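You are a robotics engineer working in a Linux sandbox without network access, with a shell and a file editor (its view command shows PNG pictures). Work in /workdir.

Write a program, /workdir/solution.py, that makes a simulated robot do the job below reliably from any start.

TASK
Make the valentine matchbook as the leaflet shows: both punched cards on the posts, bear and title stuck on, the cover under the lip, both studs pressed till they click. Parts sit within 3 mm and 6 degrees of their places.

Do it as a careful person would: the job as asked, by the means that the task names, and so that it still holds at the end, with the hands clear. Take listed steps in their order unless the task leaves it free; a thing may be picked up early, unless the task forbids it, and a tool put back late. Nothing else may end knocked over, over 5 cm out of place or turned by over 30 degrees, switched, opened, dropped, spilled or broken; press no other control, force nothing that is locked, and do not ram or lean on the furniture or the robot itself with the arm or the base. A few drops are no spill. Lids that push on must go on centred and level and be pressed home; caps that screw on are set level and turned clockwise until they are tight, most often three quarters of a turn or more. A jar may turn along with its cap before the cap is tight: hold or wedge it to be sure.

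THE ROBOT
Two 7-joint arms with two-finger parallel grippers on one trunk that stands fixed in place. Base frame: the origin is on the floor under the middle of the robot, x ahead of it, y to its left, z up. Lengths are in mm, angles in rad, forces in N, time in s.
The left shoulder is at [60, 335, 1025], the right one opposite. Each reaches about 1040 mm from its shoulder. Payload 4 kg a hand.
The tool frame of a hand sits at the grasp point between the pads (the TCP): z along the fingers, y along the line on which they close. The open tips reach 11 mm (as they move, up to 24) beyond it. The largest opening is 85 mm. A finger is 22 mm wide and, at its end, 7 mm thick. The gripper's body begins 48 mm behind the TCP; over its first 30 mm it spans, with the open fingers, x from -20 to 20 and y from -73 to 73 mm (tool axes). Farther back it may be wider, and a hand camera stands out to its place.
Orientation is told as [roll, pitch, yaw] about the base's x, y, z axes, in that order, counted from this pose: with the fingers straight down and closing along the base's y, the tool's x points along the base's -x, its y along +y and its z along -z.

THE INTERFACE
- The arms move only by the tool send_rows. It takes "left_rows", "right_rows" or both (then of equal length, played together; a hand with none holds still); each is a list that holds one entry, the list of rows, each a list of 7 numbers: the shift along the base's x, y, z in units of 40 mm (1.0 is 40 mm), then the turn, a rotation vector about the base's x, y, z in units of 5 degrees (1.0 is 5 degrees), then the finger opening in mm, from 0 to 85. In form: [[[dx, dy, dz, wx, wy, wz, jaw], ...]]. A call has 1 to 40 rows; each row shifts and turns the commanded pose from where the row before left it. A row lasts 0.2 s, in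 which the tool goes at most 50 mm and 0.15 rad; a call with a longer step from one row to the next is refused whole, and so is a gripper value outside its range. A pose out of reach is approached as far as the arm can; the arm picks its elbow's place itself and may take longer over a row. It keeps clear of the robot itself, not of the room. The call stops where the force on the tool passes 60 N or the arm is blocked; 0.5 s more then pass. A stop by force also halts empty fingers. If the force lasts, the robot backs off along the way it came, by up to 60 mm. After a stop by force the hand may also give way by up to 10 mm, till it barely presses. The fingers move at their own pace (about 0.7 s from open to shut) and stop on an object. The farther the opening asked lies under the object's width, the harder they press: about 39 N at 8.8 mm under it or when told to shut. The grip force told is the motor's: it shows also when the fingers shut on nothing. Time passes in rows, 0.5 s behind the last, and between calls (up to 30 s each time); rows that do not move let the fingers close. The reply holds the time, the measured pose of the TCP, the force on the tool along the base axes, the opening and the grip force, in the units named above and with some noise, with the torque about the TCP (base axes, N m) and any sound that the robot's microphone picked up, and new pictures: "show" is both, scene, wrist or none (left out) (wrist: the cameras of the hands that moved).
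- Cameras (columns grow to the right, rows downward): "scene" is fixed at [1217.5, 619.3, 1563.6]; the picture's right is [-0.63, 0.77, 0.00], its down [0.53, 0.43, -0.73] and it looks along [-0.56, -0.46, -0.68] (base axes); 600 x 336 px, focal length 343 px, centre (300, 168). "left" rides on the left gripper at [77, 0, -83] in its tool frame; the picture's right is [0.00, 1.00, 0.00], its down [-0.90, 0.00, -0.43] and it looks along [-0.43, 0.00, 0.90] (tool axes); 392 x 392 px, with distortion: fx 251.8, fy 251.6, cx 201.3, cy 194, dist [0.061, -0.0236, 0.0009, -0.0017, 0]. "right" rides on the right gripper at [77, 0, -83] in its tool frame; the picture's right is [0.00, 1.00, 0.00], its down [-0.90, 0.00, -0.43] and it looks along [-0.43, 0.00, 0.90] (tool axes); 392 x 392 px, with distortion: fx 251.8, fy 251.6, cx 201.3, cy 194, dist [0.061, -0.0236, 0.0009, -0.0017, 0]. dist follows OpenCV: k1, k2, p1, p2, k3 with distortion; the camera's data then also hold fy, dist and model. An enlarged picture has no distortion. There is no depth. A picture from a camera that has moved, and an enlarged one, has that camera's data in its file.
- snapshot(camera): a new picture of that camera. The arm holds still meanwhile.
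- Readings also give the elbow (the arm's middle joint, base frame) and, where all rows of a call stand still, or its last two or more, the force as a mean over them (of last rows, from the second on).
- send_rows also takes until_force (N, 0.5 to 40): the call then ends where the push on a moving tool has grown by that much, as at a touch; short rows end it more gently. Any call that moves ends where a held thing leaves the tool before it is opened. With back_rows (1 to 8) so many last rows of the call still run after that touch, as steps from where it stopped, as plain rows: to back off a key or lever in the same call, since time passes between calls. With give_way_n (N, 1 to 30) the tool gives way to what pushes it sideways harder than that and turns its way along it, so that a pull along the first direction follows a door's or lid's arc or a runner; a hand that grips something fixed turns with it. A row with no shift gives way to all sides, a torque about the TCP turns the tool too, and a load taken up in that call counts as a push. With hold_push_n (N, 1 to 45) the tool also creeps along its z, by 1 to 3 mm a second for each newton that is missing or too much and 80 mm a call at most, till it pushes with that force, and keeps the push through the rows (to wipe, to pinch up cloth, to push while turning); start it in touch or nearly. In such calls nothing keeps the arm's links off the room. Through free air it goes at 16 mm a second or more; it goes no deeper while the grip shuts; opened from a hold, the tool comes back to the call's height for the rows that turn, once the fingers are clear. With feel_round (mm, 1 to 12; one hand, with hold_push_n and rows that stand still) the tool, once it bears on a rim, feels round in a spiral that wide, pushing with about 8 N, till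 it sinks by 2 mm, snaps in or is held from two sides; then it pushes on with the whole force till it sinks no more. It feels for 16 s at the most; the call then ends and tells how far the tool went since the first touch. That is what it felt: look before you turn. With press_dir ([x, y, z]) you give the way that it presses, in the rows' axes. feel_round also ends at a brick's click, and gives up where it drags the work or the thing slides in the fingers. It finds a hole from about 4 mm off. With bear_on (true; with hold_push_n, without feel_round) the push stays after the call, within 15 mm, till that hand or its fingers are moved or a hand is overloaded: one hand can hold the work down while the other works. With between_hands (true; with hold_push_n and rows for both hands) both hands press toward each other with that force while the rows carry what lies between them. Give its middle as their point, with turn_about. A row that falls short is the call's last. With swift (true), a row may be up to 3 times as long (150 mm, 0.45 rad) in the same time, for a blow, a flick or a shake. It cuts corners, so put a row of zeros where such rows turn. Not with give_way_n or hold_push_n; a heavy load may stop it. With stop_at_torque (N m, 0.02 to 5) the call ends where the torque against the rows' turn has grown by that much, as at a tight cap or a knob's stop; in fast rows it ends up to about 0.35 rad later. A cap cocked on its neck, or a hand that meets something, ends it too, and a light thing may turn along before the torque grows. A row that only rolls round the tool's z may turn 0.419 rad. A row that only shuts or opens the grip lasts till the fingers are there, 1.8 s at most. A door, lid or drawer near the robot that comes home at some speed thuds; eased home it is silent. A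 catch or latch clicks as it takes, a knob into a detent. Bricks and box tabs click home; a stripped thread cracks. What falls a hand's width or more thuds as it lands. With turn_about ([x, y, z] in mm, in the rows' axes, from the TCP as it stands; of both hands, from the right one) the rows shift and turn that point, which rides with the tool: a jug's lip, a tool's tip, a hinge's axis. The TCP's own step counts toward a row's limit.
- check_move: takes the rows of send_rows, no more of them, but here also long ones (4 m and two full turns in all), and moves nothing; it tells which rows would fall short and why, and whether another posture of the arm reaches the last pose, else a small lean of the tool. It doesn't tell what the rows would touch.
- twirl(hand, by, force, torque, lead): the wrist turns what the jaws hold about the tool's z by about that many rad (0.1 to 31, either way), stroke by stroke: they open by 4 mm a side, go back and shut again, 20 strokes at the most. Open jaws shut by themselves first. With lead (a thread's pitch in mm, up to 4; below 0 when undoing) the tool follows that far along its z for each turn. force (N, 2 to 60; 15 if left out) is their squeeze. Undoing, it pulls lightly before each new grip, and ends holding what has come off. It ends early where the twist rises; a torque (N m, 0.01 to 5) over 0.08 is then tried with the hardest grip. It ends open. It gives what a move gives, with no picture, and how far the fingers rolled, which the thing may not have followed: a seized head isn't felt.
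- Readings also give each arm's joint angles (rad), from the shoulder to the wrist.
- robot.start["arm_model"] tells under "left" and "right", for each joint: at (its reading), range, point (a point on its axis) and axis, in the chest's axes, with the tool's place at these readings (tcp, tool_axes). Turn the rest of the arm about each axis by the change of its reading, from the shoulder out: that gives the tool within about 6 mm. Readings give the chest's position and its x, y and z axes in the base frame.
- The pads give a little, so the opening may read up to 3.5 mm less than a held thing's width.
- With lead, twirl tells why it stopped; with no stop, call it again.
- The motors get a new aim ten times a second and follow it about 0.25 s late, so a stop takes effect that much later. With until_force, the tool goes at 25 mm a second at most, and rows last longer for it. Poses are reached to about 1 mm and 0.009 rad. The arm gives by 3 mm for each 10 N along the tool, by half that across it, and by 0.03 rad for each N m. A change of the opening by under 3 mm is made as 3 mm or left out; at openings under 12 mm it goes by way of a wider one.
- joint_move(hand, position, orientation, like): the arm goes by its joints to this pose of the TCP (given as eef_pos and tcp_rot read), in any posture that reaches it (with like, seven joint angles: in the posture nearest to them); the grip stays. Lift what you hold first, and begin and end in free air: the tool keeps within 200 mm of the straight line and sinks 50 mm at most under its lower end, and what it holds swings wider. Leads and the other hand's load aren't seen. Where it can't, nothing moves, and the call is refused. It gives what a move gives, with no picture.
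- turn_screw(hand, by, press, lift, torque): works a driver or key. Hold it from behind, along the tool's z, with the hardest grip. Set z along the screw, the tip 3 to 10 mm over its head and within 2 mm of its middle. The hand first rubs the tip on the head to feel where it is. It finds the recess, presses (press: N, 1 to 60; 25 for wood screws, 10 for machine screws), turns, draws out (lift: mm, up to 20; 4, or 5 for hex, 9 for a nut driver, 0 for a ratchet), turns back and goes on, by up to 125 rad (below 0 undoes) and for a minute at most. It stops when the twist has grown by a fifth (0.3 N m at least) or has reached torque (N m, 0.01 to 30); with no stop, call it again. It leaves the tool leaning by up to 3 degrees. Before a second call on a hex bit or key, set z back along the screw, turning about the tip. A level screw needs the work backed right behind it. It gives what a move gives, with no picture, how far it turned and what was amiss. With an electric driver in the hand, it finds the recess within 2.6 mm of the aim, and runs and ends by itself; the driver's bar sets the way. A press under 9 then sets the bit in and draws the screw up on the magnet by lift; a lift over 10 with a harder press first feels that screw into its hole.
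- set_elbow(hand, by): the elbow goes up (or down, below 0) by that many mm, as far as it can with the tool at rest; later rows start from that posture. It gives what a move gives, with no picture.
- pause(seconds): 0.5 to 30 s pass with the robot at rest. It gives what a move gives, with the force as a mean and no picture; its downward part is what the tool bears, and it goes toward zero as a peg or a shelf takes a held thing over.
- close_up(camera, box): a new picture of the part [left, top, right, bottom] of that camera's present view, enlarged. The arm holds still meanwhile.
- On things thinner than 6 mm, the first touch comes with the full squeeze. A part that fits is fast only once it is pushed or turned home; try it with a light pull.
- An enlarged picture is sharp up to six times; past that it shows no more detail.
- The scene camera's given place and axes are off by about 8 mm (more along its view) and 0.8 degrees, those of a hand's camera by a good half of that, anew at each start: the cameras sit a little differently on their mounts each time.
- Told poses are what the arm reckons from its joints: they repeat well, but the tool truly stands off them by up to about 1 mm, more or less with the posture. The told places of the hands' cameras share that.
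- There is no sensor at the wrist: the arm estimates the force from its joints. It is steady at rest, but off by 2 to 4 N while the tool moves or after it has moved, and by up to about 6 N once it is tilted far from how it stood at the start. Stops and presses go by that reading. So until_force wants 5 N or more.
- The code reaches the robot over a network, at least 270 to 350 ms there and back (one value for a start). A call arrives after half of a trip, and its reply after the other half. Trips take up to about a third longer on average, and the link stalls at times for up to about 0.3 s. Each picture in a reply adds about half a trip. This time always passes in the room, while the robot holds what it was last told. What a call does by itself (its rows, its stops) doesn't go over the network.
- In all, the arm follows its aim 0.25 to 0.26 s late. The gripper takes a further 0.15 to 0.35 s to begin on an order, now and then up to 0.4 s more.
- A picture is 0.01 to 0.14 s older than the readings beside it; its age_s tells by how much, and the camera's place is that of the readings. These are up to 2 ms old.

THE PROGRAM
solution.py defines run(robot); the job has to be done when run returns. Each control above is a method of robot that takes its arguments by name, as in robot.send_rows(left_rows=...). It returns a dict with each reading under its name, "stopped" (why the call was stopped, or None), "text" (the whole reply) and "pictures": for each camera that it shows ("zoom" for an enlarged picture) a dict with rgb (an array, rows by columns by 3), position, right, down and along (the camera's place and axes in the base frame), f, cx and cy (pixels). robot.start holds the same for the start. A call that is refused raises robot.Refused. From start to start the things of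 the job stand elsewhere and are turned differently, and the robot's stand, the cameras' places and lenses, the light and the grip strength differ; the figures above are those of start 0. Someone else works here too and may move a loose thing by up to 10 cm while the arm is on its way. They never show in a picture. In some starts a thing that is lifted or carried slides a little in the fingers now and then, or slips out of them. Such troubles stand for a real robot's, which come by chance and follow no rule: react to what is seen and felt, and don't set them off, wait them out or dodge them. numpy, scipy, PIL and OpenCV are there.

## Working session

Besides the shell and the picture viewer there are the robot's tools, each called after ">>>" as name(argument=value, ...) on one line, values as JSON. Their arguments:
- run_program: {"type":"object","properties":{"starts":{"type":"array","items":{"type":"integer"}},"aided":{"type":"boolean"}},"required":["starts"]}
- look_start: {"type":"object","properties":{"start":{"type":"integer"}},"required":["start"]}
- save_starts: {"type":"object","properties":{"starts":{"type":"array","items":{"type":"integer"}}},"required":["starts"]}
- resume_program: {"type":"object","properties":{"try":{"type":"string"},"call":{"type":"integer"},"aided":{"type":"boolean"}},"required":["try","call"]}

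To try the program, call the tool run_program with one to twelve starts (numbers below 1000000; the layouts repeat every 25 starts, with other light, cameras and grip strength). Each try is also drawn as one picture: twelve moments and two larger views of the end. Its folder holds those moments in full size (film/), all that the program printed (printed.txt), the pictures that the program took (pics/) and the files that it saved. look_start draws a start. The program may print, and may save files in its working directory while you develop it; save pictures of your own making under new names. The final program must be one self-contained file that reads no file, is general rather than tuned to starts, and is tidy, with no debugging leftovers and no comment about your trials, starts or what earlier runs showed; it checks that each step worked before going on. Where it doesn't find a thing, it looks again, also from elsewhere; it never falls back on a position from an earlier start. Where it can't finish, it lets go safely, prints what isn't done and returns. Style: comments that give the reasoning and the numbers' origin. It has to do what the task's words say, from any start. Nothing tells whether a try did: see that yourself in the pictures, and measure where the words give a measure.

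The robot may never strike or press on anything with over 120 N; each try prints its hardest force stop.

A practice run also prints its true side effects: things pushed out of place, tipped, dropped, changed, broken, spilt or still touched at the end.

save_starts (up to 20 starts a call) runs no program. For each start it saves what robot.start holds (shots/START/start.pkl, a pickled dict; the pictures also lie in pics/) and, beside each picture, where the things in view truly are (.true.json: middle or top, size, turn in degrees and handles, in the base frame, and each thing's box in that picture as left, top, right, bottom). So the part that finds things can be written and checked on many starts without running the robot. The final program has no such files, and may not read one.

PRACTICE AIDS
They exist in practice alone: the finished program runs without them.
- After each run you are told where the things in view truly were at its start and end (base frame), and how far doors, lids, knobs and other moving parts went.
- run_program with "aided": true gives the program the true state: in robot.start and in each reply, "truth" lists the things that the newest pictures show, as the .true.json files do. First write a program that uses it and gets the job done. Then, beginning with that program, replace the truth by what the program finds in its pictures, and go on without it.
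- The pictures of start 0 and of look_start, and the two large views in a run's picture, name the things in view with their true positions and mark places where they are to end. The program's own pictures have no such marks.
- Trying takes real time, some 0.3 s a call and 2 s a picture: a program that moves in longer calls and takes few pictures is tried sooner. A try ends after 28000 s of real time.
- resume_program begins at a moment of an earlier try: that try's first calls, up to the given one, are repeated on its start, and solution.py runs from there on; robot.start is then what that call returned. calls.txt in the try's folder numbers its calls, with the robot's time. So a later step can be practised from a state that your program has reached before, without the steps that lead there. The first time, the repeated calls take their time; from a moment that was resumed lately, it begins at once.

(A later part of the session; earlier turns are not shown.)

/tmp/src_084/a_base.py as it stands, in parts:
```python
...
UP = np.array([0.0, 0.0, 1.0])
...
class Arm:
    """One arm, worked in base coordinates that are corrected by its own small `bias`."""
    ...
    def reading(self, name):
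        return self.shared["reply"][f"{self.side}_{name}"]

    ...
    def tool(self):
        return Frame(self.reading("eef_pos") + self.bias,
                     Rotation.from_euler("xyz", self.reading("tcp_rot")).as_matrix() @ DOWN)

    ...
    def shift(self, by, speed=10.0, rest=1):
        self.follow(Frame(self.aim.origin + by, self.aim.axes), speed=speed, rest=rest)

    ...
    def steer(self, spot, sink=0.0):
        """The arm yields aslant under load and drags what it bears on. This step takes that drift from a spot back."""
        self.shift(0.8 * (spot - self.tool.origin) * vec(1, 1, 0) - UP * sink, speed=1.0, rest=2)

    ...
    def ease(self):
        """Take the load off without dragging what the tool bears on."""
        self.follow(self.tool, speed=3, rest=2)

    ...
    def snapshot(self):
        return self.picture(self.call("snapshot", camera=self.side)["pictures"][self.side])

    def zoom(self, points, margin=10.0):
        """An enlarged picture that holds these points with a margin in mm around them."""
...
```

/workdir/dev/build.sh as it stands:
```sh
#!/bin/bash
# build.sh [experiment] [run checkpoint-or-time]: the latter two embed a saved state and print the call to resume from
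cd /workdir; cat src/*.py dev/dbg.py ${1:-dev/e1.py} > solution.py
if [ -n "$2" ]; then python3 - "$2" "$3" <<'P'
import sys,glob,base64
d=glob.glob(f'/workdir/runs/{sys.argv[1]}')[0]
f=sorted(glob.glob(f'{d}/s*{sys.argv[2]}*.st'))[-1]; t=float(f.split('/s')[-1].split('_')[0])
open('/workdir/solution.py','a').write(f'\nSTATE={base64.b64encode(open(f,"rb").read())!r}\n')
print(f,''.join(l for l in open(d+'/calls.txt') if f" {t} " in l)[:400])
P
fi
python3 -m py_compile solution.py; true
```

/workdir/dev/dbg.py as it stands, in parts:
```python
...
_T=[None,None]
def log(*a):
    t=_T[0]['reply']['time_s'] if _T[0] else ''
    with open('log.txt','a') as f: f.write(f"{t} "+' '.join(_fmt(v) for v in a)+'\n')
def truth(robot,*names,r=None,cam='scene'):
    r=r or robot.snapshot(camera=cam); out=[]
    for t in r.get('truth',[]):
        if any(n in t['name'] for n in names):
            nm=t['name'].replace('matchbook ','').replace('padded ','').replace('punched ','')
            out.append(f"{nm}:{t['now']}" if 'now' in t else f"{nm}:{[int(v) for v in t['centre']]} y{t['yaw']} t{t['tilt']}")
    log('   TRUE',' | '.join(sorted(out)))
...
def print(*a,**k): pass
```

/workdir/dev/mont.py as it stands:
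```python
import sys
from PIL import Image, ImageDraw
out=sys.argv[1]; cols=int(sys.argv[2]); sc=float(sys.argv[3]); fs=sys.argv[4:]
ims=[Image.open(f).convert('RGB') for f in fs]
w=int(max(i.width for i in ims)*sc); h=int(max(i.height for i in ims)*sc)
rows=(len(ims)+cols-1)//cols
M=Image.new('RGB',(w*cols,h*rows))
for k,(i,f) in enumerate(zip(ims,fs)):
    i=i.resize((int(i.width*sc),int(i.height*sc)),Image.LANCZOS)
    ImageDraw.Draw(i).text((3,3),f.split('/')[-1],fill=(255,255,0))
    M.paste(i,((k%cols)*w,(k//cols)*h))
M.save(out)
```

View /tmp/m.png

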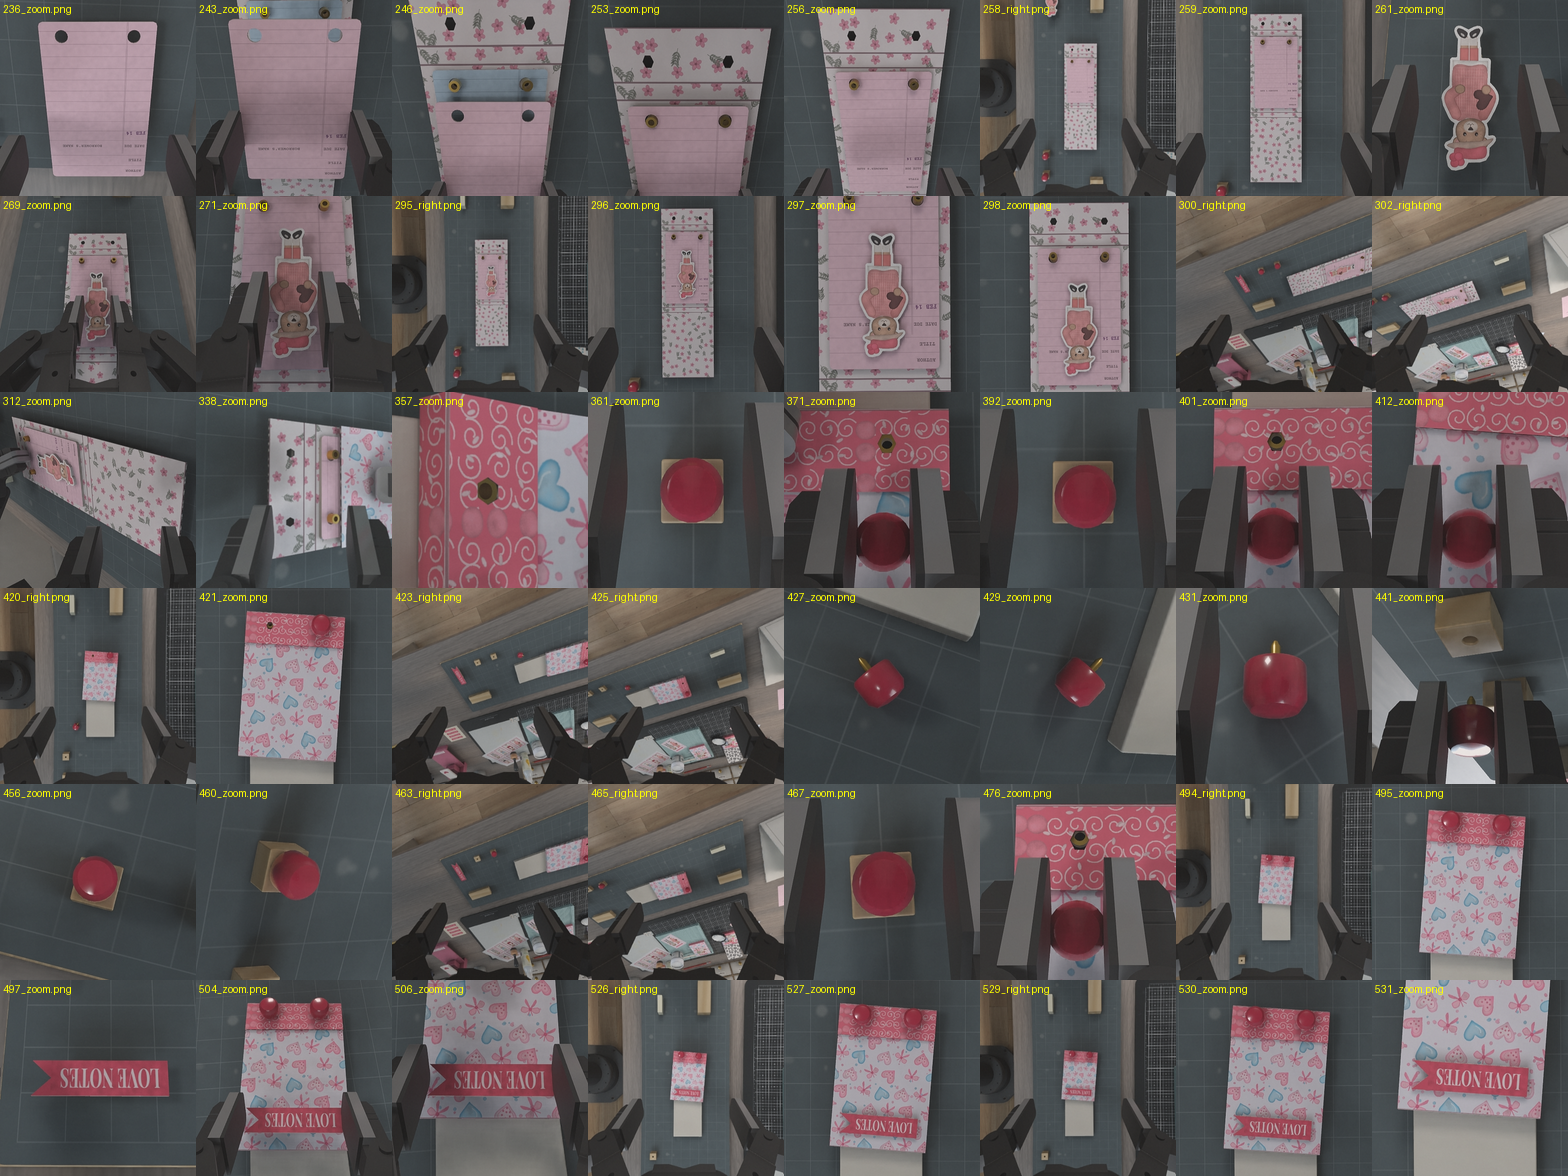

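```bash
cd /workdir; sed -n '340,372p' runs/084_start120/calls.txt | tr '\n' ';'; echo; sed -n '320,340p' runs/084_start120/calls.txt | tr '\n' ';'; cat dev/dbg.py; cat dev/e1.py; python3 dev/mont.py /tmp/m.png 3 1.3 runs/084_start120/pics/{371,401,412}_zoom.png
```

```text
340 765.0 s send_rows;341 767.1 s send_rows;342 770.1 s send_rows;343 770.5 s close_up;344 772.3 s send_rows;345 774.0 s send_rows;346 775.4 s send_rows;347 777.9 s send_rows;348 779.3 s send_rows;349 784.4 s send_rows;350 785.6 s send_rows;351 787.1 s send_rows;352 787.5 s close_up;353 789.5 s send_rows;354 790.8 s send_rows;355 792.1 s send_rows;356 794.0 s send_rows;357 795.9 s send_rows;358 797.6 s send_rows;359 799.5 s send_rows;360 801.3 s send_rows;361 802.6 s send_rows;362 804.1 s send_rows;363 804.5 s close_up;364 807.3 s send_rows;365 809.5 s send_rows;366 811.8 s send_rows;367 814.1 s send_rows;368 821.1 s send_rows;369 823.7 s send_rows;370 824.0 s snapshot;371 824.6 s close_up;372 828.4 s send_rows;
320 729.5 s send_rows;321 730.7 s send_rows;322 732.1 s send_rows;323 732.5 s close_up;324 734.4 s send_rows;325 735.7 s send_rows;326 737.0 s send_rows;327 739.0 s send_rows;328 740.9 s send_rows;329 742.7 s send_rows;330 744.7 s send_rows;331 746.5 s send_rows;332 748.4 s send_rows;333 750.2 s send_rows;334 752.2 s send_rows;335 754.0 s send_rows;336 756.3 s send_rows;337 758.6 s send_rows;338 760.5 s send_rows;339 762.0 s send_rows;340 765.0 s send_rows;

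def _fmt(v):
    if isinstance(v, Frame): return f"<{np.round(v.origin,2).tolist()} y{v.yaw:.2f} t{np.degrees(np.arccos(min(1,abs(v.axes[2,2])))):.1f}>"
    if isinstance(v, np.ndarray): return str(np.round(v,2).tolist())
    if isinstance(v, (float,np.floating)): return f"{v:.2f}"
    return str(v)
_T=[None,None]
def log(*a):
    t=_T[0]['reply']['time_s'] if _T[0] else ''
    with open('log.txt','a') as f: f.write(f"{t} "+' '.join(_fmt(v) for v in a)+'\n')
def truth(robot,*names,r=None,cam='scene'):
    r=r or robot.snapshot(camera=cam); out=[]
    for t in r.get('truth',[]):
        if any(n in t['name'] for n in names):
            nm=t['name'].replace('matchbook ','').replace('padded ','').replace('punched ','')
            out.append(f"{nm}:{t['now']}" if 'now' in t else f"{nm}:{[int(v) for v in t['centre']]} y{t['yaw']} t{t['tilt']}")
    log('   TRUE',' | '.join(sorted(out)))
import json as _json
def _enc(v):
    if isinstance(v,Frame): return {'F':[v.origin.tolist(),v.axes.tolist()]}
    if isinstance(v,np.ndarray): return {'A':v.tolist()}
    return v
def _dec(v):
    if isinstance(v,dict) and 'F' in v: return Frame(v['F'][0],np.array(v['F'][1]))
    if isinstance(v,dict) and 'A' in v: return np.array(v['A'])
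    return v
def _pack(v):
    if isinstance(v,Frame): return ('#F',v.origin,v.axes)
    if isinstance(v,Arm): return ('#A',v.side)
    if isinstance(v,Picture): return ('#P',{k:_pack(x) for k,x in vars(v).items() if k!='rgb'})
    if isinstance(v,dict): return {k:_pack(x) for k,x in v.items()}
    if isinstance(v,(list,tuple)): return type(v)(_pack(x) for x in v)
    return v
def _unpack(v,j):
    if isinstance(v,tuple) and v and isinstance(v[0],str) and v[0][:1]=='#':
        if v[0]=='#F': return Frame(v[1],v[2])
        if v[0]=='#A': return getattr(j,v[1])
        p=Picture.__new__(Picture); p.__dict__.update(_unpack(v[1],j)); p.rgb=p.data['rgb'].astype(np.float32); return p
    if isinstance(v,dict): return {k:_unpack(x,j) for k,x in v.items()}
    if isinstance(v,(list,tuple)): return type(v)(_unpack(x,j) for x in v)
    return v
def checkpoint(j,name):
    import pickle,zlib
    t=j.shared['reply']['time_s']; name=short(name)
    st={'name':name,'time':t,'job':_pack({k:v for k,v in vars(j).items() if k not in('shared','left','right','parts')}),
        'parts':[_pack({k:getattr(p,k) for k in('frame','face','lost')}) for p in j.parts],
        **{a.side:_pack({k:v for k,v in vars(a).items() if k not in('robot','shared','lens','home')}) for a in(j.left,j.right)},
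        'start':{k:_T[1][k] for k in('arm_model','chest position')},'lens':{a.side:{k:v for k,v in a.lens.items() if k!='rgb'} for a in(j.left,j.right)}}
    open(f's{t:06.1f}_{name}.st','wb').write(zlib.compress(pickle.dumps(st)))
    if name!='trouble': log('CHECKPOINT',name)
    if name=='bear': truth(j.left.robot,'punched','bear',cam='right')
    if name=='title': truth(j.left.robot,'title','press stud',cam='right'); hinges(j.left.robot,'end'); log('DONE')
def state():
    import pickle,zlib,base64
    return pickle.loads(zlib.decompress(base64.b64decode(STATE)))
def restore(robot,cls,st):
    if not robot.start.get('pictures'): robot.start['pictures']={}
    for s in('left','right'): robot.start['pictures'][s]=dict(st['lens'][s],rgb=np.zeros((392,392,3),np.uint8))
    robot.start.update(st.get('start',{})); j=cls(robot); _T[0]=j.shared
    j.__dict__.update(_unpack(st['job'],j))
    for a in(j.left,j.right): a.__dict__.update(_unpack(st[a.side],j))
    for p,d in zip(j.parts,st['parts']): p.__dict__.update(_unpack(d,j))
    return j
def hinges(robot,tag=''):
    r=robot.snapshot(camera='scene'); T={t['name']:t for t in r.get('truth',[])}
    for c in('left','right'):
        if not all('matchbook wrap '+n in T for n in('spine','front cover','foot fold','lip')):
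            T.update({t['name']:t for t in robot.snapshot(camera=c).get('truth',[])})
    g=lambda n:T.get('matchbook wrap '+n,{}).get('now'); w=T.get('matchbook wrap',{})
    log(f"   HINGE {tag} spine {g('spine')} cover {g('front cover')} foot {g('foot fold')} lip {g('lip')} | {w.get('centre')} y{w.get('yaw')} t{w.get('tilt')}")
def log_reply(arm,reply):
    extra=[l for l in reply['text'].split('\n') if l and not l.startswith(('time_s','left_','right_','chest','left joints allow','right joints allow')) and 'stops so far' not in l]
    q=np.degrees(arm.reading('joint angles')); lim=np.array([175,126,175,145,175,117,175])
    if (np.abs(q)>lim-8).any() or q[3]<12: extra.append('NEAR LIMIT')
    if extra: log('   REPLY',arm.side,' / '.join(extra)[:330],'q',np.degrees(arm.reading('joint angles')).round(),'tool',arm.tool.origin)

NAMES=['setup','parts','parked','blue','pink','bear','folded','stud1','stud2','title']
def short(name):
    return next((n for n,k in zip(NAMES,['finding the wrap','finding the parts','standing','blue','pink','bear','folding','first stud','second stud','title']) if k in name),name)
def where():
    import traceback,sys
    return '>'.join(f'{f.name}:{f.lineno}' for f in traceback.extract_tb(sys.exc_info()[2]))[-200:]
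def run(robot):
    _T[1]=robot.start
    try: job(robot)
    except Exception as e: log('CRASH',where(),repr(e))
_K=[0]
def keep(tag,picture,**kw):
    import pickle; _K[0]+=1; t=_T[0]['reply']['time_s']
    pickle.dump((picture.data,picture.arm.mount,picture.arm.bias,picture.arm.skew,{k:_enc(v) for k,v in kw.items()}),open(f'k{t:06.1f}_{tag}.pkl','wb'))
VERBOSE=False
def print(*a,**k): pass
def job(robot):
    if 'STATE' in globals():
        st=state(); j=restore(robot,Matchbook,st)
        if st['name']=='trouble':
            j.resume=NAMES.index(short(j.now))
            if not j.left.busy: j.look_at_book()
        else: j.resume=NAMES.index(st['name'])+1
    else:
        j=Matchbook(robot); _T[0]=j.shared
    if 'prepare' in globals(): prepare(j)
    j.make()
```

View /tmp/m.png

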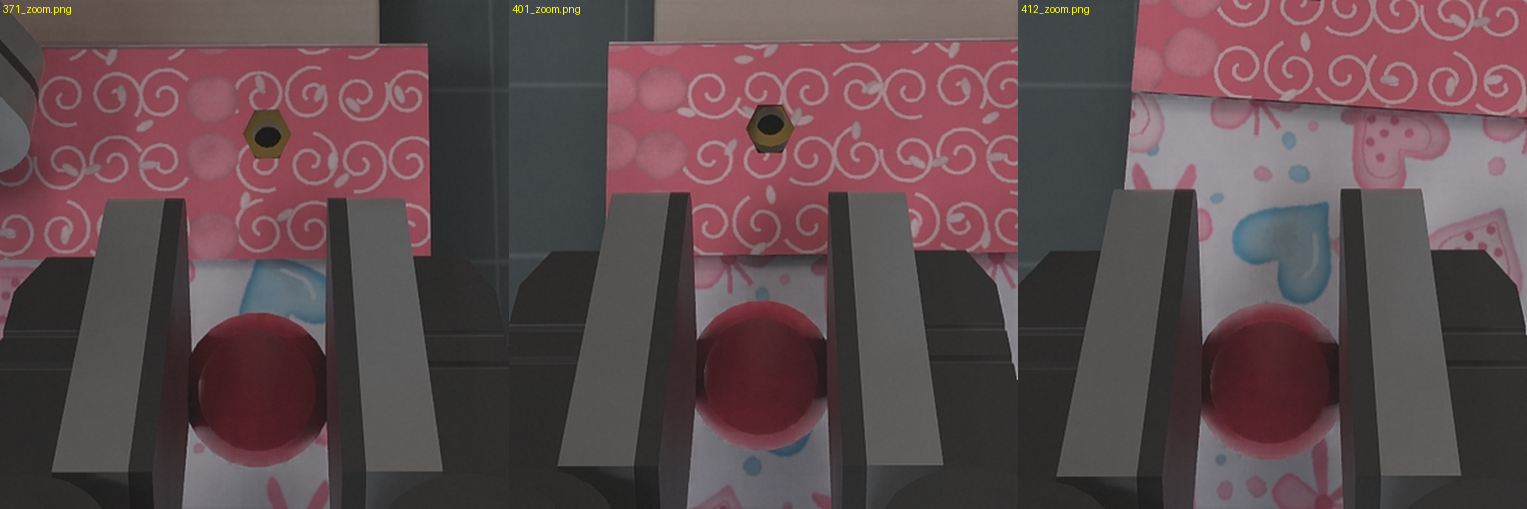

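```bash
cd /workdir; cat > dev/e10.py <<'P'
VERBOSE=False
def job(robot):
    if not robot.start.get('pictures'): robot.start['pictures']={}
    for s in('left','right'): robot.start['pictures'][s]=robot.snapshot(camera=s)['pictures'][s]
    sh={"reply":robot.start,"snaps":0}; _T[0]=sh
    arm=Arm(robot,'right',sh)
    def tell(tag):
        log(tag,arm.tool.origin,arm.reading('ft_force'),arm.reading('grip_width'))
        truth(robot,'stud','wrap','blue',cam='left'); truth(robot,'stud','wrap','blue',cam='right')
        arm.zoom(arm.tool(0,0,20),30)
    tell('over')
    spot=arm.tool.origin
    for k in range(2):
        arm.steer(spot,2); tell('step')
    arm.ease(); tell('eased')
    for k in range(4):
        arm.shift(2.5*UP,speed=3); tell('up')
P
dev/build.sh dev/e10.py
```

```text
(no output)
```

>>> resume_program(try="runs/084_start120", call=355, aided=true)

```text
start 120: the program ran to its end; ended at 818 s after 33 calls; force stops 0; side effects: none; picture: runs/085_start120/film.png
truly, at the start (base frame, mm): blue punched card middle [725.0, 155.0, 771.0], turned 178.0 degrees; pink punched card middle [725.0, -275.0, 771.0], turned -178.0 degrees; padded bear sticker middle [630.0, 138.0, 771.0], turned 180.0 degrees; padded title sticker middle [630.0, -295.0, 771.0], turned 180.0 degrees; red press stud middle [577.0, -54.0, 758.0], turned -126.0 degrees; matchbook wrap front cover middle [690.0, -133.0, 768.0], turned to -0.0 degrees (shut 90.0, open 0.0); matchbook wrap spine middle [690.0, -86.0, 768.0], turned to -0.0 degrees (shut 90.0, open 0.0); matchbook leaflet middle [688.0, 465.0, 883.0], turned -85.0 degrees; grey project board middle [685.0, -60.0, 760.0], turned -90.0 degrees; matchbook wrap middle [690.0, -30.0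, 768.0], turned 180.0 degrees; matchbook wrap foot fold middle [690.0, 26.0, 768.0], turned to 0.0 degrees (shut 90.0, open 0.0); matchbook wrap lip middle [690.0, 41.0, 768.0], turned to 0.0 degrees (shut 90.0, open 0.0)
truly, at the end (base frame, mm): padded title sticker middle [631.0, -295.0, 771.0], turned 180.0 degrees; red press stud middle [711.0, 27.0, 780.0], turned -161.0 degrees; red press stud middle [673.0, 19.0, 784.0], turned -43.0 degrees; matchbook wrap lip middle [693.0, 25.0, 777.0], turned to 77.6 degrees (shut 90.0, open 0.0); matchbook wrap front cover middle [690.0, -22.0, 776.0], turned to 91.2 degrees (shut 90.0, open 0.0); matchbook wrap middle [690.0, -14.0, 768.0], turned 176.0 degrees; matchbook wrap foot fold middle [693.0, 37.0, 773.0], turned to 100.3 degrees (shut 90.0, open 0.0); grey project board middle [686.0, -60.0, 760.0], turned -90.0 degrees; floral card scrap middle [886.0, -204.0, 756.0], turned -92.0 degrees; decorated library card middle [968.0, -128.0, 765.0], turned -68.0 degrees; black craft mat middle [999.0, -101.0, 753.0], turned -90.0 degrees; scoring board middle [1020.0, -87.0, 762.0], turned -89.0 degrees; matchbook leaflet middle [688.0, 465.0, 883.0], turned -85.0 degrees; collage glue jar middle [1062.0, -150.0, 792.0], turned -28.0 degrees
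truly, parts that move: matchbook wrap front cover turns from 90 (shut) to 0 (open) degrees: -0 at the start, -0 to 96.5 on the way, 91.2 at the end; matchbook wrap spine turns from 90 (shut) to 0 (open) degrees: -0 at the start, -1.9 to 118.6 on the way, 88.9 at the end; matchbook wrap foot fold turns from 90 (shut) to 0 (open) degrees: 0 at the start, -0.4 to 117.2 on the way, 100.3 at the end; matchbook wrap lip turns from 90 (shut) to 0 (open) degrees: 0 at the start, 0 to 94.7 on the way, 77.6 at the end
```

```bash
cd /workdir; cat runs/085_start120/log.txt | cut -c1-330; ls runs/085_start120/pics/*.png | tail -28 | xargs -n1 basename | tr '\n' ' '; python3 dev/mont.py /tmp/m.png 4 1 $(ls runs/085_start120/pics/*_zoom.png | tail -8)
```

```text
792.1 over [672.7, 7.4, 811.7] [-0.2, -0.5, 2.9] 13.30
792.1    TRUE blue card:[689, -13, 769] y176.0 t0 | red press stud:[672, 13, 783] y-50.0 t1 | red press stud:[711, 27, 780] y-161.0 t0 | wrap foot fold:99.9 | wrap front cover:92.1 | wrap lip:78.0 | wrap:[690, -15, 768] y176.0 t0
792.1    TRUE blue card:[689, -13, 769] y176.0 t0 | red press stud:[672, 13, 782] y-50.0 t1 | red press stud:[711, 27, 780] y-161.0 t0 | wrap foot fold:100.1 | wrap front cover:92.1 | wrap lip:77.9 | wrap:[690, -15, 768] y176.0 t0
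797.5 step [672.4, 7.7, 808.6] [-1.5, 0.6, 0.7] 85.00
797.5    TRUE blue card:[690, -13, 770] y176.0 t0 | red press stud:[673, 19, 784] y-43.0 t41 | red press stud:[711, 27, 780] y-161.0 t0 | wrap foot fold:100.3 | wrap front cover:91.2 | wrap lip:77.6 | wrap:[690, -14, 768] y176.0 t0
797.5    TRUE blue card:[690, -13, 770] y176.0 t0 | red press stud:[673, 19, 784] y-43.0 t41 | red press stud:[711, 27, 780] y-161.0 t0 | wrap foot fold:100.3 | wrap front cover:91.2 | wrap lip:77.6 | wrap:[690, -14, 768] y176.0 t0
801.0 step [672.4, 7.8, 806.5] [-1.1, 0.6, 1.6] 85.00
801.0    TRUE blue card:[690, -13, 770] y176.0 t0 | red press stud:[673, 19, 784] y-43.0 t41 | red press stud:[711, 27, 780] y-161.0 t0 | wrap foot fold:100.3 | wrap front cover:91.2 | wrap lip:77.6 | wrap:[690, -14, 768] y176.0 t0
801.0    TRUE blue card:[690, -13, 770] y176.0 t0 | red press stud:[673, 19, 784] y-43.0 t41 | red press stud:[711, 27, 780] y-161.0 t0 | wrap foot fold:100.3 | wrap front cover:91.2 | wrap lip:77.6 | wrap:[690, -14, 768] y176.0 t0
804.1 eased [672.5, 8.0, 805.7] [-1.0, 0.4, 0.5] 85.00
804.1    TRUE blue card:[690, -13, 770] y176.0 t0 | red press stud:[673, 19, 784] y-43.0 t41 | red press stud:[711, 27, 780] y-161.0 t0 | wrap foot fold:100.3 | wrap front cover:91.2 | wrap lip:77.6 | wrap:[690, -14, 768] y176.0 t0
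804.1    TRUE blue card:[690, -13, 770] y176.0 t0 | red press stud:[673, 19, 784] y-43.0 t41 | red press stud:[711, 27, 780] y-161.0 t0 | wrap foot fold:100.3 | wrap front cover:91.2 | wrap lip:77.6 | wrap:[690, -14, 768] y176.0 t0
807.0 up [672.5, 8.0, 807.7] [-1.2, 0.5, 0.3] 85.00
807.0    TRUE blue card:[690, -13, 770] y176.0 t0 | red press stud:[673, 19, 784] y-43.0 t41 | red press stud:[711, 27, 780] y-161.0 t0 | wrap foot fold:100.3 | wrap front cover:91.2 | wrap lip:77.6 | wrap:[690, -14, 768] y176.0 t0
807.0    TRUE blue card:[690, -13, 770] y176.0 t0 | red press stud:[673, 19, 784] y-43.0 t41 | red press stud:[711, 27, 780] y-161.0 t0 | wrap foot fold:100.3 | wrap front cover:91.2 | wrap lip:77.6 | wrap:[690, -14, 768] y176.0 t0
810.0 up [672.4, 8.0, 810.2] [-1.0, 0.6, -0.4] 85.00
810.0    TRUE blue card:[690, -13, 770] y176.0 t0 | red press stud:[673, 19, 784] y-43.0 t41 | red press stud:[711, 27, 780] y-161.0 t0 | wrap foot fold:100.3 | wrap front cover:91.2 | wrap lip:77.6 | wrap:[690, -14, 768] y176.0 t0
810.0    TRUE blue card:[690, -13, 770] y176.0 t0 | red press stud:[673, 19, 784] y-43.0 t41 | red press stud:[711, 27, 780] y-161.0 t0 | wrap foot fold:100.3 | wrap front cover:91.2 | wrap lip:77.6 | wrap:[690, -14, 768] y176.0 t0
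812.9 up [672.3, 7.9, 812.6] [-0.9, 0.5, -0.9] 85.00
812.9    TRUE blue card:[690, -13, 770] y176.0 t0 | red press stud:[673, 19, 784] y-43.0 t41 | red press stud:[711, 27, 780] y-161.0 t0 | wrap foot fold:100.3 | wrap front cover:91.2 | wrap lip:77.6 | wrap:[690, -14, 768] y176.0 t0
812.9    TRUE blue card:[690, -13, 770] y176.0 t0 | red press stud:[673, 19, 784] y-43.0 t41 | red press stud:[711, 27, 780] y-161.0 t0 | wrap foot fold:100.3 | wrap front cover:91.2 | wrap lip:77.6 | wrap:[690, -14, 768] y176.0 t0
816.0 up [672.8, 8.3, 815.2] [-1.3, 0.6, -1.1] 85.00
816.0    TRUE blue card:[690, -13, 770] y176.0 t0 | red press stud:[673, 19, 784] y-43.0 t41 | red press stud:[711, 27, 780] y-161.0 t0 | wrap foot fold:100.3 | wrap front cover:91.2 | wrap lip:77.6 | wrap:[690, -14, 768] y176.0 t0
816.0    TRUE blue card:[690, -13, 770] y176.0 t0 | red press stud:[673, 19, 784] y-43.0 t41 | red press stud:[711, 27, 780] y-161.0 t0 | wrap foot fold:100.3 | wrap front cover:91.2 | wrap lip:77.6 | wrap:[690, -14, 768] y176.0 t0
406_left.png 407_right.png 408_left.png 409_right.png 410_zoom.png 412_left.png 413_right.png 414_zoom.png 416_left.png 417_right.png 418_zoom.png 420_left.png 421_right.png 422_zoom.png 424_left.png 425_right.png 426_zoom.png 428_left.png 429_right.png 431_zoom.png 433_left.png 434_right.png 435_zoom.png 437_left.png 438_right.png 439_zoom.png 
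```

View /tmp/m.png

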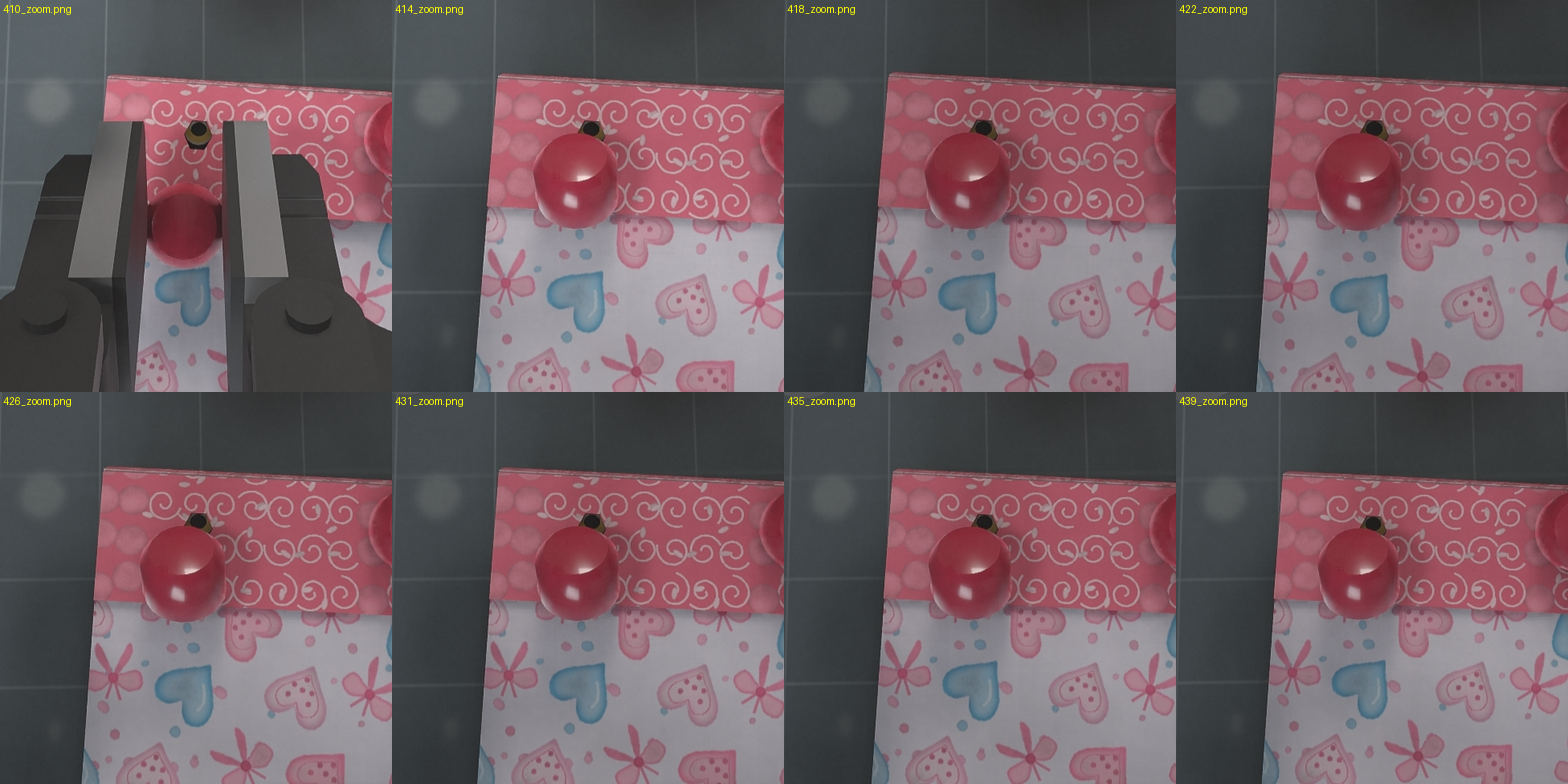

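```bash
cd /workdir; python3 - <<'P'
import glob,re,ast,numpy as np
E=[];H=[]
for f in sorted(glob.glob('runs/0[5-8]*/log.txt')):
    L=open(f).read().split('\n')
    for i,l in enumerate(L):
        m=re.match(r'([\d.]+) entered (\[.*?\]) (\[.*?\])',l)
        if m:
            p=ast.literal_eval(m[2]); nx=[x for x in L[i+1:i+5] if ' pressed ' in x or 'snap' in x]
            E.append((f.split('/')[1],m[1],p,ast.literal_eval(m[3]),[x[:60] for x in nx if ' pressed ' in x], any('snap' in x for x in L[i-2:i+5])))
        m=re.match(r'([\d.]+) in holder ([-\d.]+)',l)
        if m: H.append((f.split('/')[1],m[1],float(m[2])))
z=np.array([e[2][2] for e in E]); print(len(E),np.percentile(z,[0,5,25,50,75,95,100]))
for e in E:
    if e[2][2]>-1.6 or not e[5]: print(e)
print([e[4] for e in E[-10:]])
h=np.array([x[2] for x in H]); print(len(h),np.percentile(h,[0,5,25,50,75,95,100])); print([x for x in H if x[2]<2.5])
P
```

```text
135 [-4.08  -2.886 -2.085 -1.88  -1.69  -1.154  5.36 ]
('050_start19', '728.1', [-0.13, 0.79, -0.53], [0.1, -0.3, 7.0], ['744.9 pressed [0.17, 1.92, -3.19] [-3.5, 0.3, 23.3]'], True)
('051_start50', '682.5', [0.89, 0.12, -1.47], [-4.7, -0.3, 5.8], ['689.9 pressed [1.43, 0.21, -2.73] [-4.9, 0.4, 15.5]'], True)
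('051_start51', '626.0', [-0.38, 0.74, -1.57], [-0.8, -1.6, 5.4], ['633.2 pressed [0.66, 1.24, -2.84] [-1.1, -1.1, 15.3]'], True)
('051_start55', '634.6', [0.12, 0.4, -1.59], [1.1, -0.3, 3.5], ['643.7 pressed [1.15, 0.77, -3.36] [0.1, -1.0, 14.4]'], True)
('054_start64', '766.5', [2.43, -0.15, 5.36], [-0.5, -1.3, 17.5], [], False)
('066_start62', '903.2', [-0.04, 0.3, -1.38], [-0.1, 0.3, 5.1], ['912.6 pressed [0.14, 0.9, -2.85] [-3.0, -0.6, 14.9]'], True)
('066_start70', '1099.6', [0.32, 0.25, -1.38], [0.3, 1.2, 7.5], ['1108.9 pressed [0.89, 1.07, -2.84] [-0.3, 1.2, 17.0]'], True)
('066_start70', '1325.3', [0.23, 0.21, -1.48], [-0.2, 1.7, 6.8], ['1334.6 pressed [0.6, 0.67, -2.64] [0.6, 1.5, 17.7]'], True)
('067_start64', '881.4', [0.79, 0.06, -1.48], [0.4, 2.1, 5.6], ['890.6 pressed [1.16, 0.16, -3.36] [-1.2, 0.1, 16.7]'], True)
('072_start83', '661.5', [0.77, 0.25, -1.59], [-0.3, 0.7, 4.8], ['668.9 pressed [1.05, 0.91, -2.96] [-1.1, 0.4, 12.8]'], True)
('072_start89', '607.3', [0.4, -0.21, -1.38], [-0.3, -0.7, 8.5], ['614.4 pressed [0.79, 0.56, -2.75] [-2.2, -0.7, 17.9]'], True)
('072_start89', '658.3', [-0.29, 0.99, -1.49], [0.1, -2.3, 9.2], ['663.6 pressed [0.24, 1.59, -2.85] [-0.2, -0.8, 15.3]'], True)
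('075_start102', '697.5', [0.74, 0.15, -0.79], [2.8, -0.3, 4.4], ['706.5 pressed [1.74, 0.98, -2.74] [2.5, 0.1, 15.5]'], True)
('075_start106', '647.2', [0.56, 0.28, -1.19], [-1.2, 1.0, 5.9], ['654.6 pressed [1.1, 1.01, -2.45] [-2.4, 0.3, 13.9]'], True)
('075_start106', '698.5', [-0.07, 0.22, -1.07], [-0.4, 0.9, 6.6], ['706.0 pressed [0.67, 1.05, -2.23] [0.2, 0.7, 14.6]'], True)
('075_start91', '780.0', [0.86, 0.64, 0.32], [-0.2, 2.0, 9.0], [], False)
('075_start91', '799.0', [0.35, 1.14, -0.09], [-0.7, 1.7, 7.8], [], False)
('075_start91', '833.3', [0.57, 0.39, 2.01], [-1.1, 1.8, 9.6], [], False)
('083_start107', '635.2', [0.15, 0.28, -1.52], [-1.9, -0.4, 6.7], ['642.5 pressed [0.49, 0.81, -2.79] [-2.4, -0.9, 15.3]'], True)
('083_start108', '764.3', [-0.09, 0.33, -1.21], [-0.9, -0.2, 4.0], ['773.6 pressed [0.23, 0.76, -2.86] [-1.7, -0.9, 14.7]'], True)
('083_start109', '685.8', [1.01, 0.29, -1.57], [-2.0, 0.3, 6.8], ['691.4 pressed [1.34, 0.56, -3.16] [1.0, 0.6, 12.5]'], True)
('083_start114', '688.1', [0.22, -0.52, -1.38], [-1.9, 0.8, 4.9], ['693.6 pressed [0.95, -0.12, -2.66] [-1.7, -0.2, 12.2]'], True)
[['636.1 pressed [0.7, 1.15, -3.15] [-2.1, -1.5, 12.9]'], ['688.1 pressed [0.9, 0.88, -3.16] [-2.7, -2.0, 13.6]'], ['643.8 pressed [0.44, 0.45, -2.85] [-2.4, 1.1, 11.5]'], ['693.6 pressed [0.95, -0.12, -2.66] [-1.7, -0.2, 12.2]'], ['622.6 pressed [1.17, 0.79, -3.28] [0.1, -0.6, 12.7]'], ['673.6 pressed [1.96, 0.63, -3.83] [2.7, 0.3, 13.0]'], ['647.1 pressed [1.14, 1.06, -3.15] [-3.0, 0.4, 17.5]'], ['699.6 pressed [0.71, 1.05, -3.05] [-1.3, 0.8, 15.1]'], ['736.2 pressed [1.02, 0.88, -3.06] [-4.8, -0.1, 16.4]'], ['790.2 pressed [0.73, 0.47, -3.06] [-3.1, 0.3, 16.9]']]
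190 [-6.48   -1.1675  3.8     4.38    4.8     5.31    6.07  ]
[('050_start19', '822.2', -3.33), ('050_start19', '871.1', -1.4), ('050_start19', '950.4', -4.73), ('050_start19', '1009.0', -5.99), ('050_start19', '1066.0', -5.44), ('050_start19', '1124.6', -3.0), ('050_start19', '1270.7', -1.14), ('050_start19', '1329.8', -3.69), ('050_start19', '1386.6', -6.48), ('050_start19', '1444.7', -3.82), ('051_start50', '265.5', -0.67), ('054_start69', '903.4', 0.45), ('066_start70', '232.5', -0.09), ('066_start70', '1035.4', -0.28), ('067_start67', '935.4', -1.19), ('067_start70', '242.3', -0.07), ('083_start108', '292.7', -0.27)]
```

```bash
cd /workdir; awk '$1>740 && $1<1000' runs/075_start91/log.txt | grep -v -E "rest |unwound" | cut -c1-200 | head -70; echo; awk '$1>745 && $1<800' runs/054_start64/log.txt | cut -c1-200 | head -30
```

```text
742.9    HINGE stud 1 spine 89.1 cover 91.3 foot 89.1 lip 93.4 | [591.0, -28.0, 768.0] y179.0 t0
749.4 CHECKPOINT stud1
752.3 see stud [1.26, 1.77, 0.0] [0.0, -0.0, 0.0] 0.10
769.0 held stud [0.65, -0.11, -0.0] 0.61
769.0    TRUE red press stud:[572, -11, 788] y-81.0 t0 | red press stud:[610, 15, 780] y-24.0 t0
769.0 socket [-16.4, 45.3, 6.6] 0.15
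769.0 lip check 0.30
774.3 over socket [0.05, -0.1, 2.49]
780.0 entered [0.86, 0.64, 0.32] [-0.2, 2.0, 9.0]
788.1 held stud [-0.26, -0.12, -0.0] 0.64
788.1    TRUE red press stud:[572, -11, 787] y-81.0 t0 | red press stud:[610, 15, 780] y-24.0 t0
788.1 socket [-15.9, 45.1, 6.6] 0.14
788.1 lip check 0.31
793.4 over socket [-0.46, 0.4, 2.52]
799.0 entered [0.35, 1.14, -0.09] [-0.7, 1.7, 7.8]
816.0    REPLY right the right tool went since the first touch: [-0.9, -0.7, 0.1] q [-12.0, 67.0, -59.0, 86.0, 32.0, 35.0, 49.0] tool [573.1, 10.0, 809.1]
816.0 felt round [-0.4, 0.44, 0.21] [1.1, 2.8, 6.7]
824.2 held stud [0.21, 0.2, -0.0] 0.61
824.2    TRUE red press stud:[572, -11, 787] y-81.0 t0 | red press stud:[609, 15, 780] y-22.0 t0
824.2 socket [-17.4, 45.1, 6.6] 0.14
824.2 lip check 0.30
829.6 over socket [0.02, 0.05, 3.11]
833.3 entered [0.57, 0.39, 2.01] [-1.1, 1.8, 9.6]
850.3    REPLY right the right tool went since the first touch: [0.2, -1.3, 0.3] q [-13.0, 67.0, -59.0, 85.0, 31.0, 36.0, 52.0] tool [573.0, 8.4, 811.3]
850.3 felt round [0.76, -0.78, 2.44] [-1.3, 2.8, 6.1]
853.9 TROUBLE the stud does not click into its post
853.9    TRUE red press stud:[574, 11, 793] y-80.0 t4 | red press stud:[611, 24, 780] y-26.0 t0
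877.0 book coarse <[2.09, 12.44, 7.3] y-0.26 t0.0> 0.89
877.0 book <[1.06, 12.86, 0.21] y-3.12 t0.0> 95
877.0    TRUE wrap foot fold:97.7 | wrap front cover:93.6 | wrap lip:80.4 | wrap spine:85.9 | wrap:[591, -18, 768] y177.0 t0
886.1 strays [-72.29, -159.85, -2.0] [-75.06, -267.16, -2.0]
902.5 stud [-75.02, -159.32, 4.3] [-0.0, 0.0, 1.0] error 0.10 ground -7.33
910.5 strays
915.5 see stud [0.7, 0.6, 0.0] [0.0, -0.0, 0.0] 0.09
932.7 held stud [-0.47, -0.26, -0.0] 0.69
932.7    TRUE red press stud:[574, 2, 789] y-82.0 t0 | red press stud:[611, 24, 780] y-26.0 t0
932.7 socket [-17.8, 42.7, 6.6] 0.15
932.7 lip check 0.30
938.3 over socket [0.04, -0.29, 2.7]
945.8 entered [0.37, -0.05, -2.08] [-0.2, 1.4, 8.2]
953.2    REPLY right heard: snap q [-13.0, 71.0, -65.0, 87.0, 45.0, 34.0, 37.0] tool [574.8, 21.2, 805.0]
953.2 pressed [0.53, 0.61, -3.23] [-0.2, 2.3, 18.5]
959.3 CHECKPOINT stud2
961.7 book coarse <[-1.05, 10.98, 7.3] y-3.12 t0.0> 0.89
961.7 book <[-0.13, 13.56, 0.24] y-2.87 t0.0> 88
961.7    TRUE wrap foot fold:100.9 | wrap front cover:93.1 | wrap lip:77.1 | wrap spine:86.5 | wrap:[590, -18, 768] y177.0 t0
961.7 misplaced title <[-45.67, -245.6, -5.97] y2.88 t0.0>
966.9 locate title <[-58.8, -264.4, 3.03] y0.01 t0.0> 0.90
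975.5 gripped right [0.0, 0.0, 0.0] 3.20 56.00 18.20 [0.25, -0.33, 0.22] [-0.5, 1.7, 2.1]
980.2 book <[0.28, 12.81, 0.58] y-3.01 t0.0> 57
992.3 lowered [-0.09, 0.11, 1.65] [0.2, 1.8, 1.9]

755.2 held stud [0.52, 0.09, 0.0] 0.36
755.2    TRUE red press stud:[710, -111, 791] y4.0 t0 | red press stud:[713, -105, 780] y-59.0 t45
755.2 socket [19.8, 44.4, 6.6] 0.14
755.2 lip check 0.28
761.0 over socket [1.45, -0.69, 6.91]
766.5 entered [2.43, -0.15, 5.36] [-0.5, -1.3, 17.5]
775.0 held stud [-0.29, -0.04, -0.0] 0.47
775.0    TRUE red press stud:[711, -111, 790] y4.0 t0 | red press stud:[719, -81, 781] y-56.0 t55
775.0 socket [19.2, 48.4, 6.6] 0.07
775.0 TROUBLE a post's mouth is not to be seen
775.0    TRUE red press stud:[711, -111, 790] y4.0 t0 | red press stud:[719, -81, 781] y-56.0 t55
793.8 strays [-71.25, -160.42, -2.0] [-74.54, -267.68, -2.0] [-46.57, -266.38, -2.0]
```

```bash
cd /workdir; ls runs/*/k*peer.pkl | wc -l; cat dev/t_stud.py | head -40; cat dev/base.py | head -40; ls runs/075_start91/k*peer.pkl runs/054_start64/k*peer.pkl
```

```text
424
exec(open('/workdir/dev/bench.py').read())
def inspections(pattern):
    for d in sorted(glob.glob('/workdir/runs/'+pattern)):
        sts=sorted(glob.glob(d+'/s*setup.st'))
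        if not sts: continue
        j=job_from(sts[0]); L=open(d+'/log.txt').read().split('\n')
        Z=[float(c.split()[1]) for c in open(d+'/calls.txt') if 'close_up' in c]
        F=sorted(glob.glob(d+'/pics/*_zoom.png'),key=lambda f:int(f.split('/')[-1].split('_')[0]))
        for i,l in enumerate(L):
            m=re.match(r'([\d.]+) stud (\[.*?\]) (\[.*?\])',l)
            if m:
                k=sum(z<=float(m.group(1)) for z in Z); a=j.right
                yield d[-10:],float(m.group(1)),j,j.board(np.array(eval(m.group(2)))),np.array(eval(m.group(3))),[load(f,a.mount,a.bias,a.skew) for f in F[k-1:k+1]]
import numpy as np, cv2
from scipy.spatial.transform import Rotation as Rot
R0=np.diag([-1.,1,-1])
def rpy2R(r): return Rot.from_euler('xyz',r).as_matrix()@R0
def ori(roll=0,pitch=0,yaw=0): return rpy2R(np.radians([roll,pitch,yaw]))
def rv(*a): return Rot.from_rotvec(np.radians(a)).as_matrix()
def tip(w): return 11+np.sqrt(57.5**2-(37-(85.4-w)/2)**2)-44
class Bot:
    def __init__(s,robot):
        s.r=robot; s.last=robot.start
        s.jaw={h:min(85.,robot.start[h+'_grip_width']) for h in('left','right')}
        s.cp={h:s.pos(h) for h in s.jaw}; s.cR={h:s.rot(h) for h in s.jaw}
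    def pos(s,h): return np.array(s.last[h+'_eef_pos'],float)
    def rot(s,h): return rpy2R(s.last[h+'_tcp_rot'])
    def rows(s,h,p,R=None,jaw=None,step=40,astep=0.13,n=None,w=None):
        R=s.cR[h] if R is None else R
        if jaw is not None: s.jaw[h]=jaw
        d=np.asarray(p,float)-s.cp[h]
        if w is None: w=Rot.from_matrix(R@s.cR[h].T).as_rotvec()
        else: R=Rot.from_rotvec(w).as_matrix()@s.cR[h]
        n=n or max(1,int(np.ceil(max(np.linalg.norm(d)/step,np.linalg.norm(w)/astep))))
        s.cp[h]=np.asarray(p,float); s.cR[h]=R
        return [[*(d/n/40),*(np.degrees(w)/n/5),s.jaw[h]] for _ in range(n)]
    def still(s,h,n): return [[0,0,0,0,0,0,s.jaw[h]]]*n
    def send(s,h,rows,**k):
        for i in range(0,len(rows),40):
            s.last=s.r.send_rows(**{h+'_rows':[[[float(v) for v in r] for r in rows[i:i+40]]]},**k)
            if s.last['stopped']:
                print('STOP',s.last['stopped']); s.cp[h]=s.pos(h); s.cR[h]=s.rot(h); break
        return s.last
    def go(s,h,p,R=None,jaw=None,step=40,astep=0.13,n=None,w=None,wait=2,**k):
        return s.send(h,s.rows(h,p,R,jaw,step,astep,n,w)+s.still(h,0 if 'until_force' in k else wait),**k)
    def cam_at(s,h,target,R,dist,**k):
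        along=R@np.array([-0.431,0,0.9023]); c=np.asarray(target,float)-dist*along
        return s.go(h,c-R@np.array([77,0,-83.]),R,**k)
    def rep(s,h,tag=''):
        L=s.last
        print(tag,h,'t',L['time_s'],'p',L[h+'_eef_pos'],'err',np.round(s.pos(h)-s.cp[h],1),np.round(np.degrees(Rot.from_matrix(s.rot(h)@s.cR[h].T).as_rotvec()),1),'F',L[h+'_ft_force'],'w',L[h+'_grip_width'],'gf',L[h+'_grasp_force'],[l for l in L['text'].split('\n') if 'sound' in l or 'hear' in l or 'click' in l or 'short' in l])
def project(p,X):
    d=np.asarray(X,float)-p['position']; z=d@p['along']; x=d@p['right']/z; y=d@p['down']/z
runs/054_start64/k0215.3_peer.pkl
runs/054_start64/k0755.2_peer.pkl
runs/054_start64/k0775.0_peer.pkl
runs/054_start64/k0832.8_peer.pkl
runs/054_start64/k0891.6_peer.pkl
runs/054_start64/k0950.6_peer.pkl
runs/054_start64/k1008.9_peer.pkl
runs/075_start91/k0330.1_peer.pkl
runs/075_start91/k0716.6_peer.pkl
runs/075_start91/k0769.0_peer.pkl
runs/075_start91/k0788.1_peer.pkl
runs/075_start91/k0824.2_peer.pkl
runs/075_start91/k0932.7_peer.pkl
```

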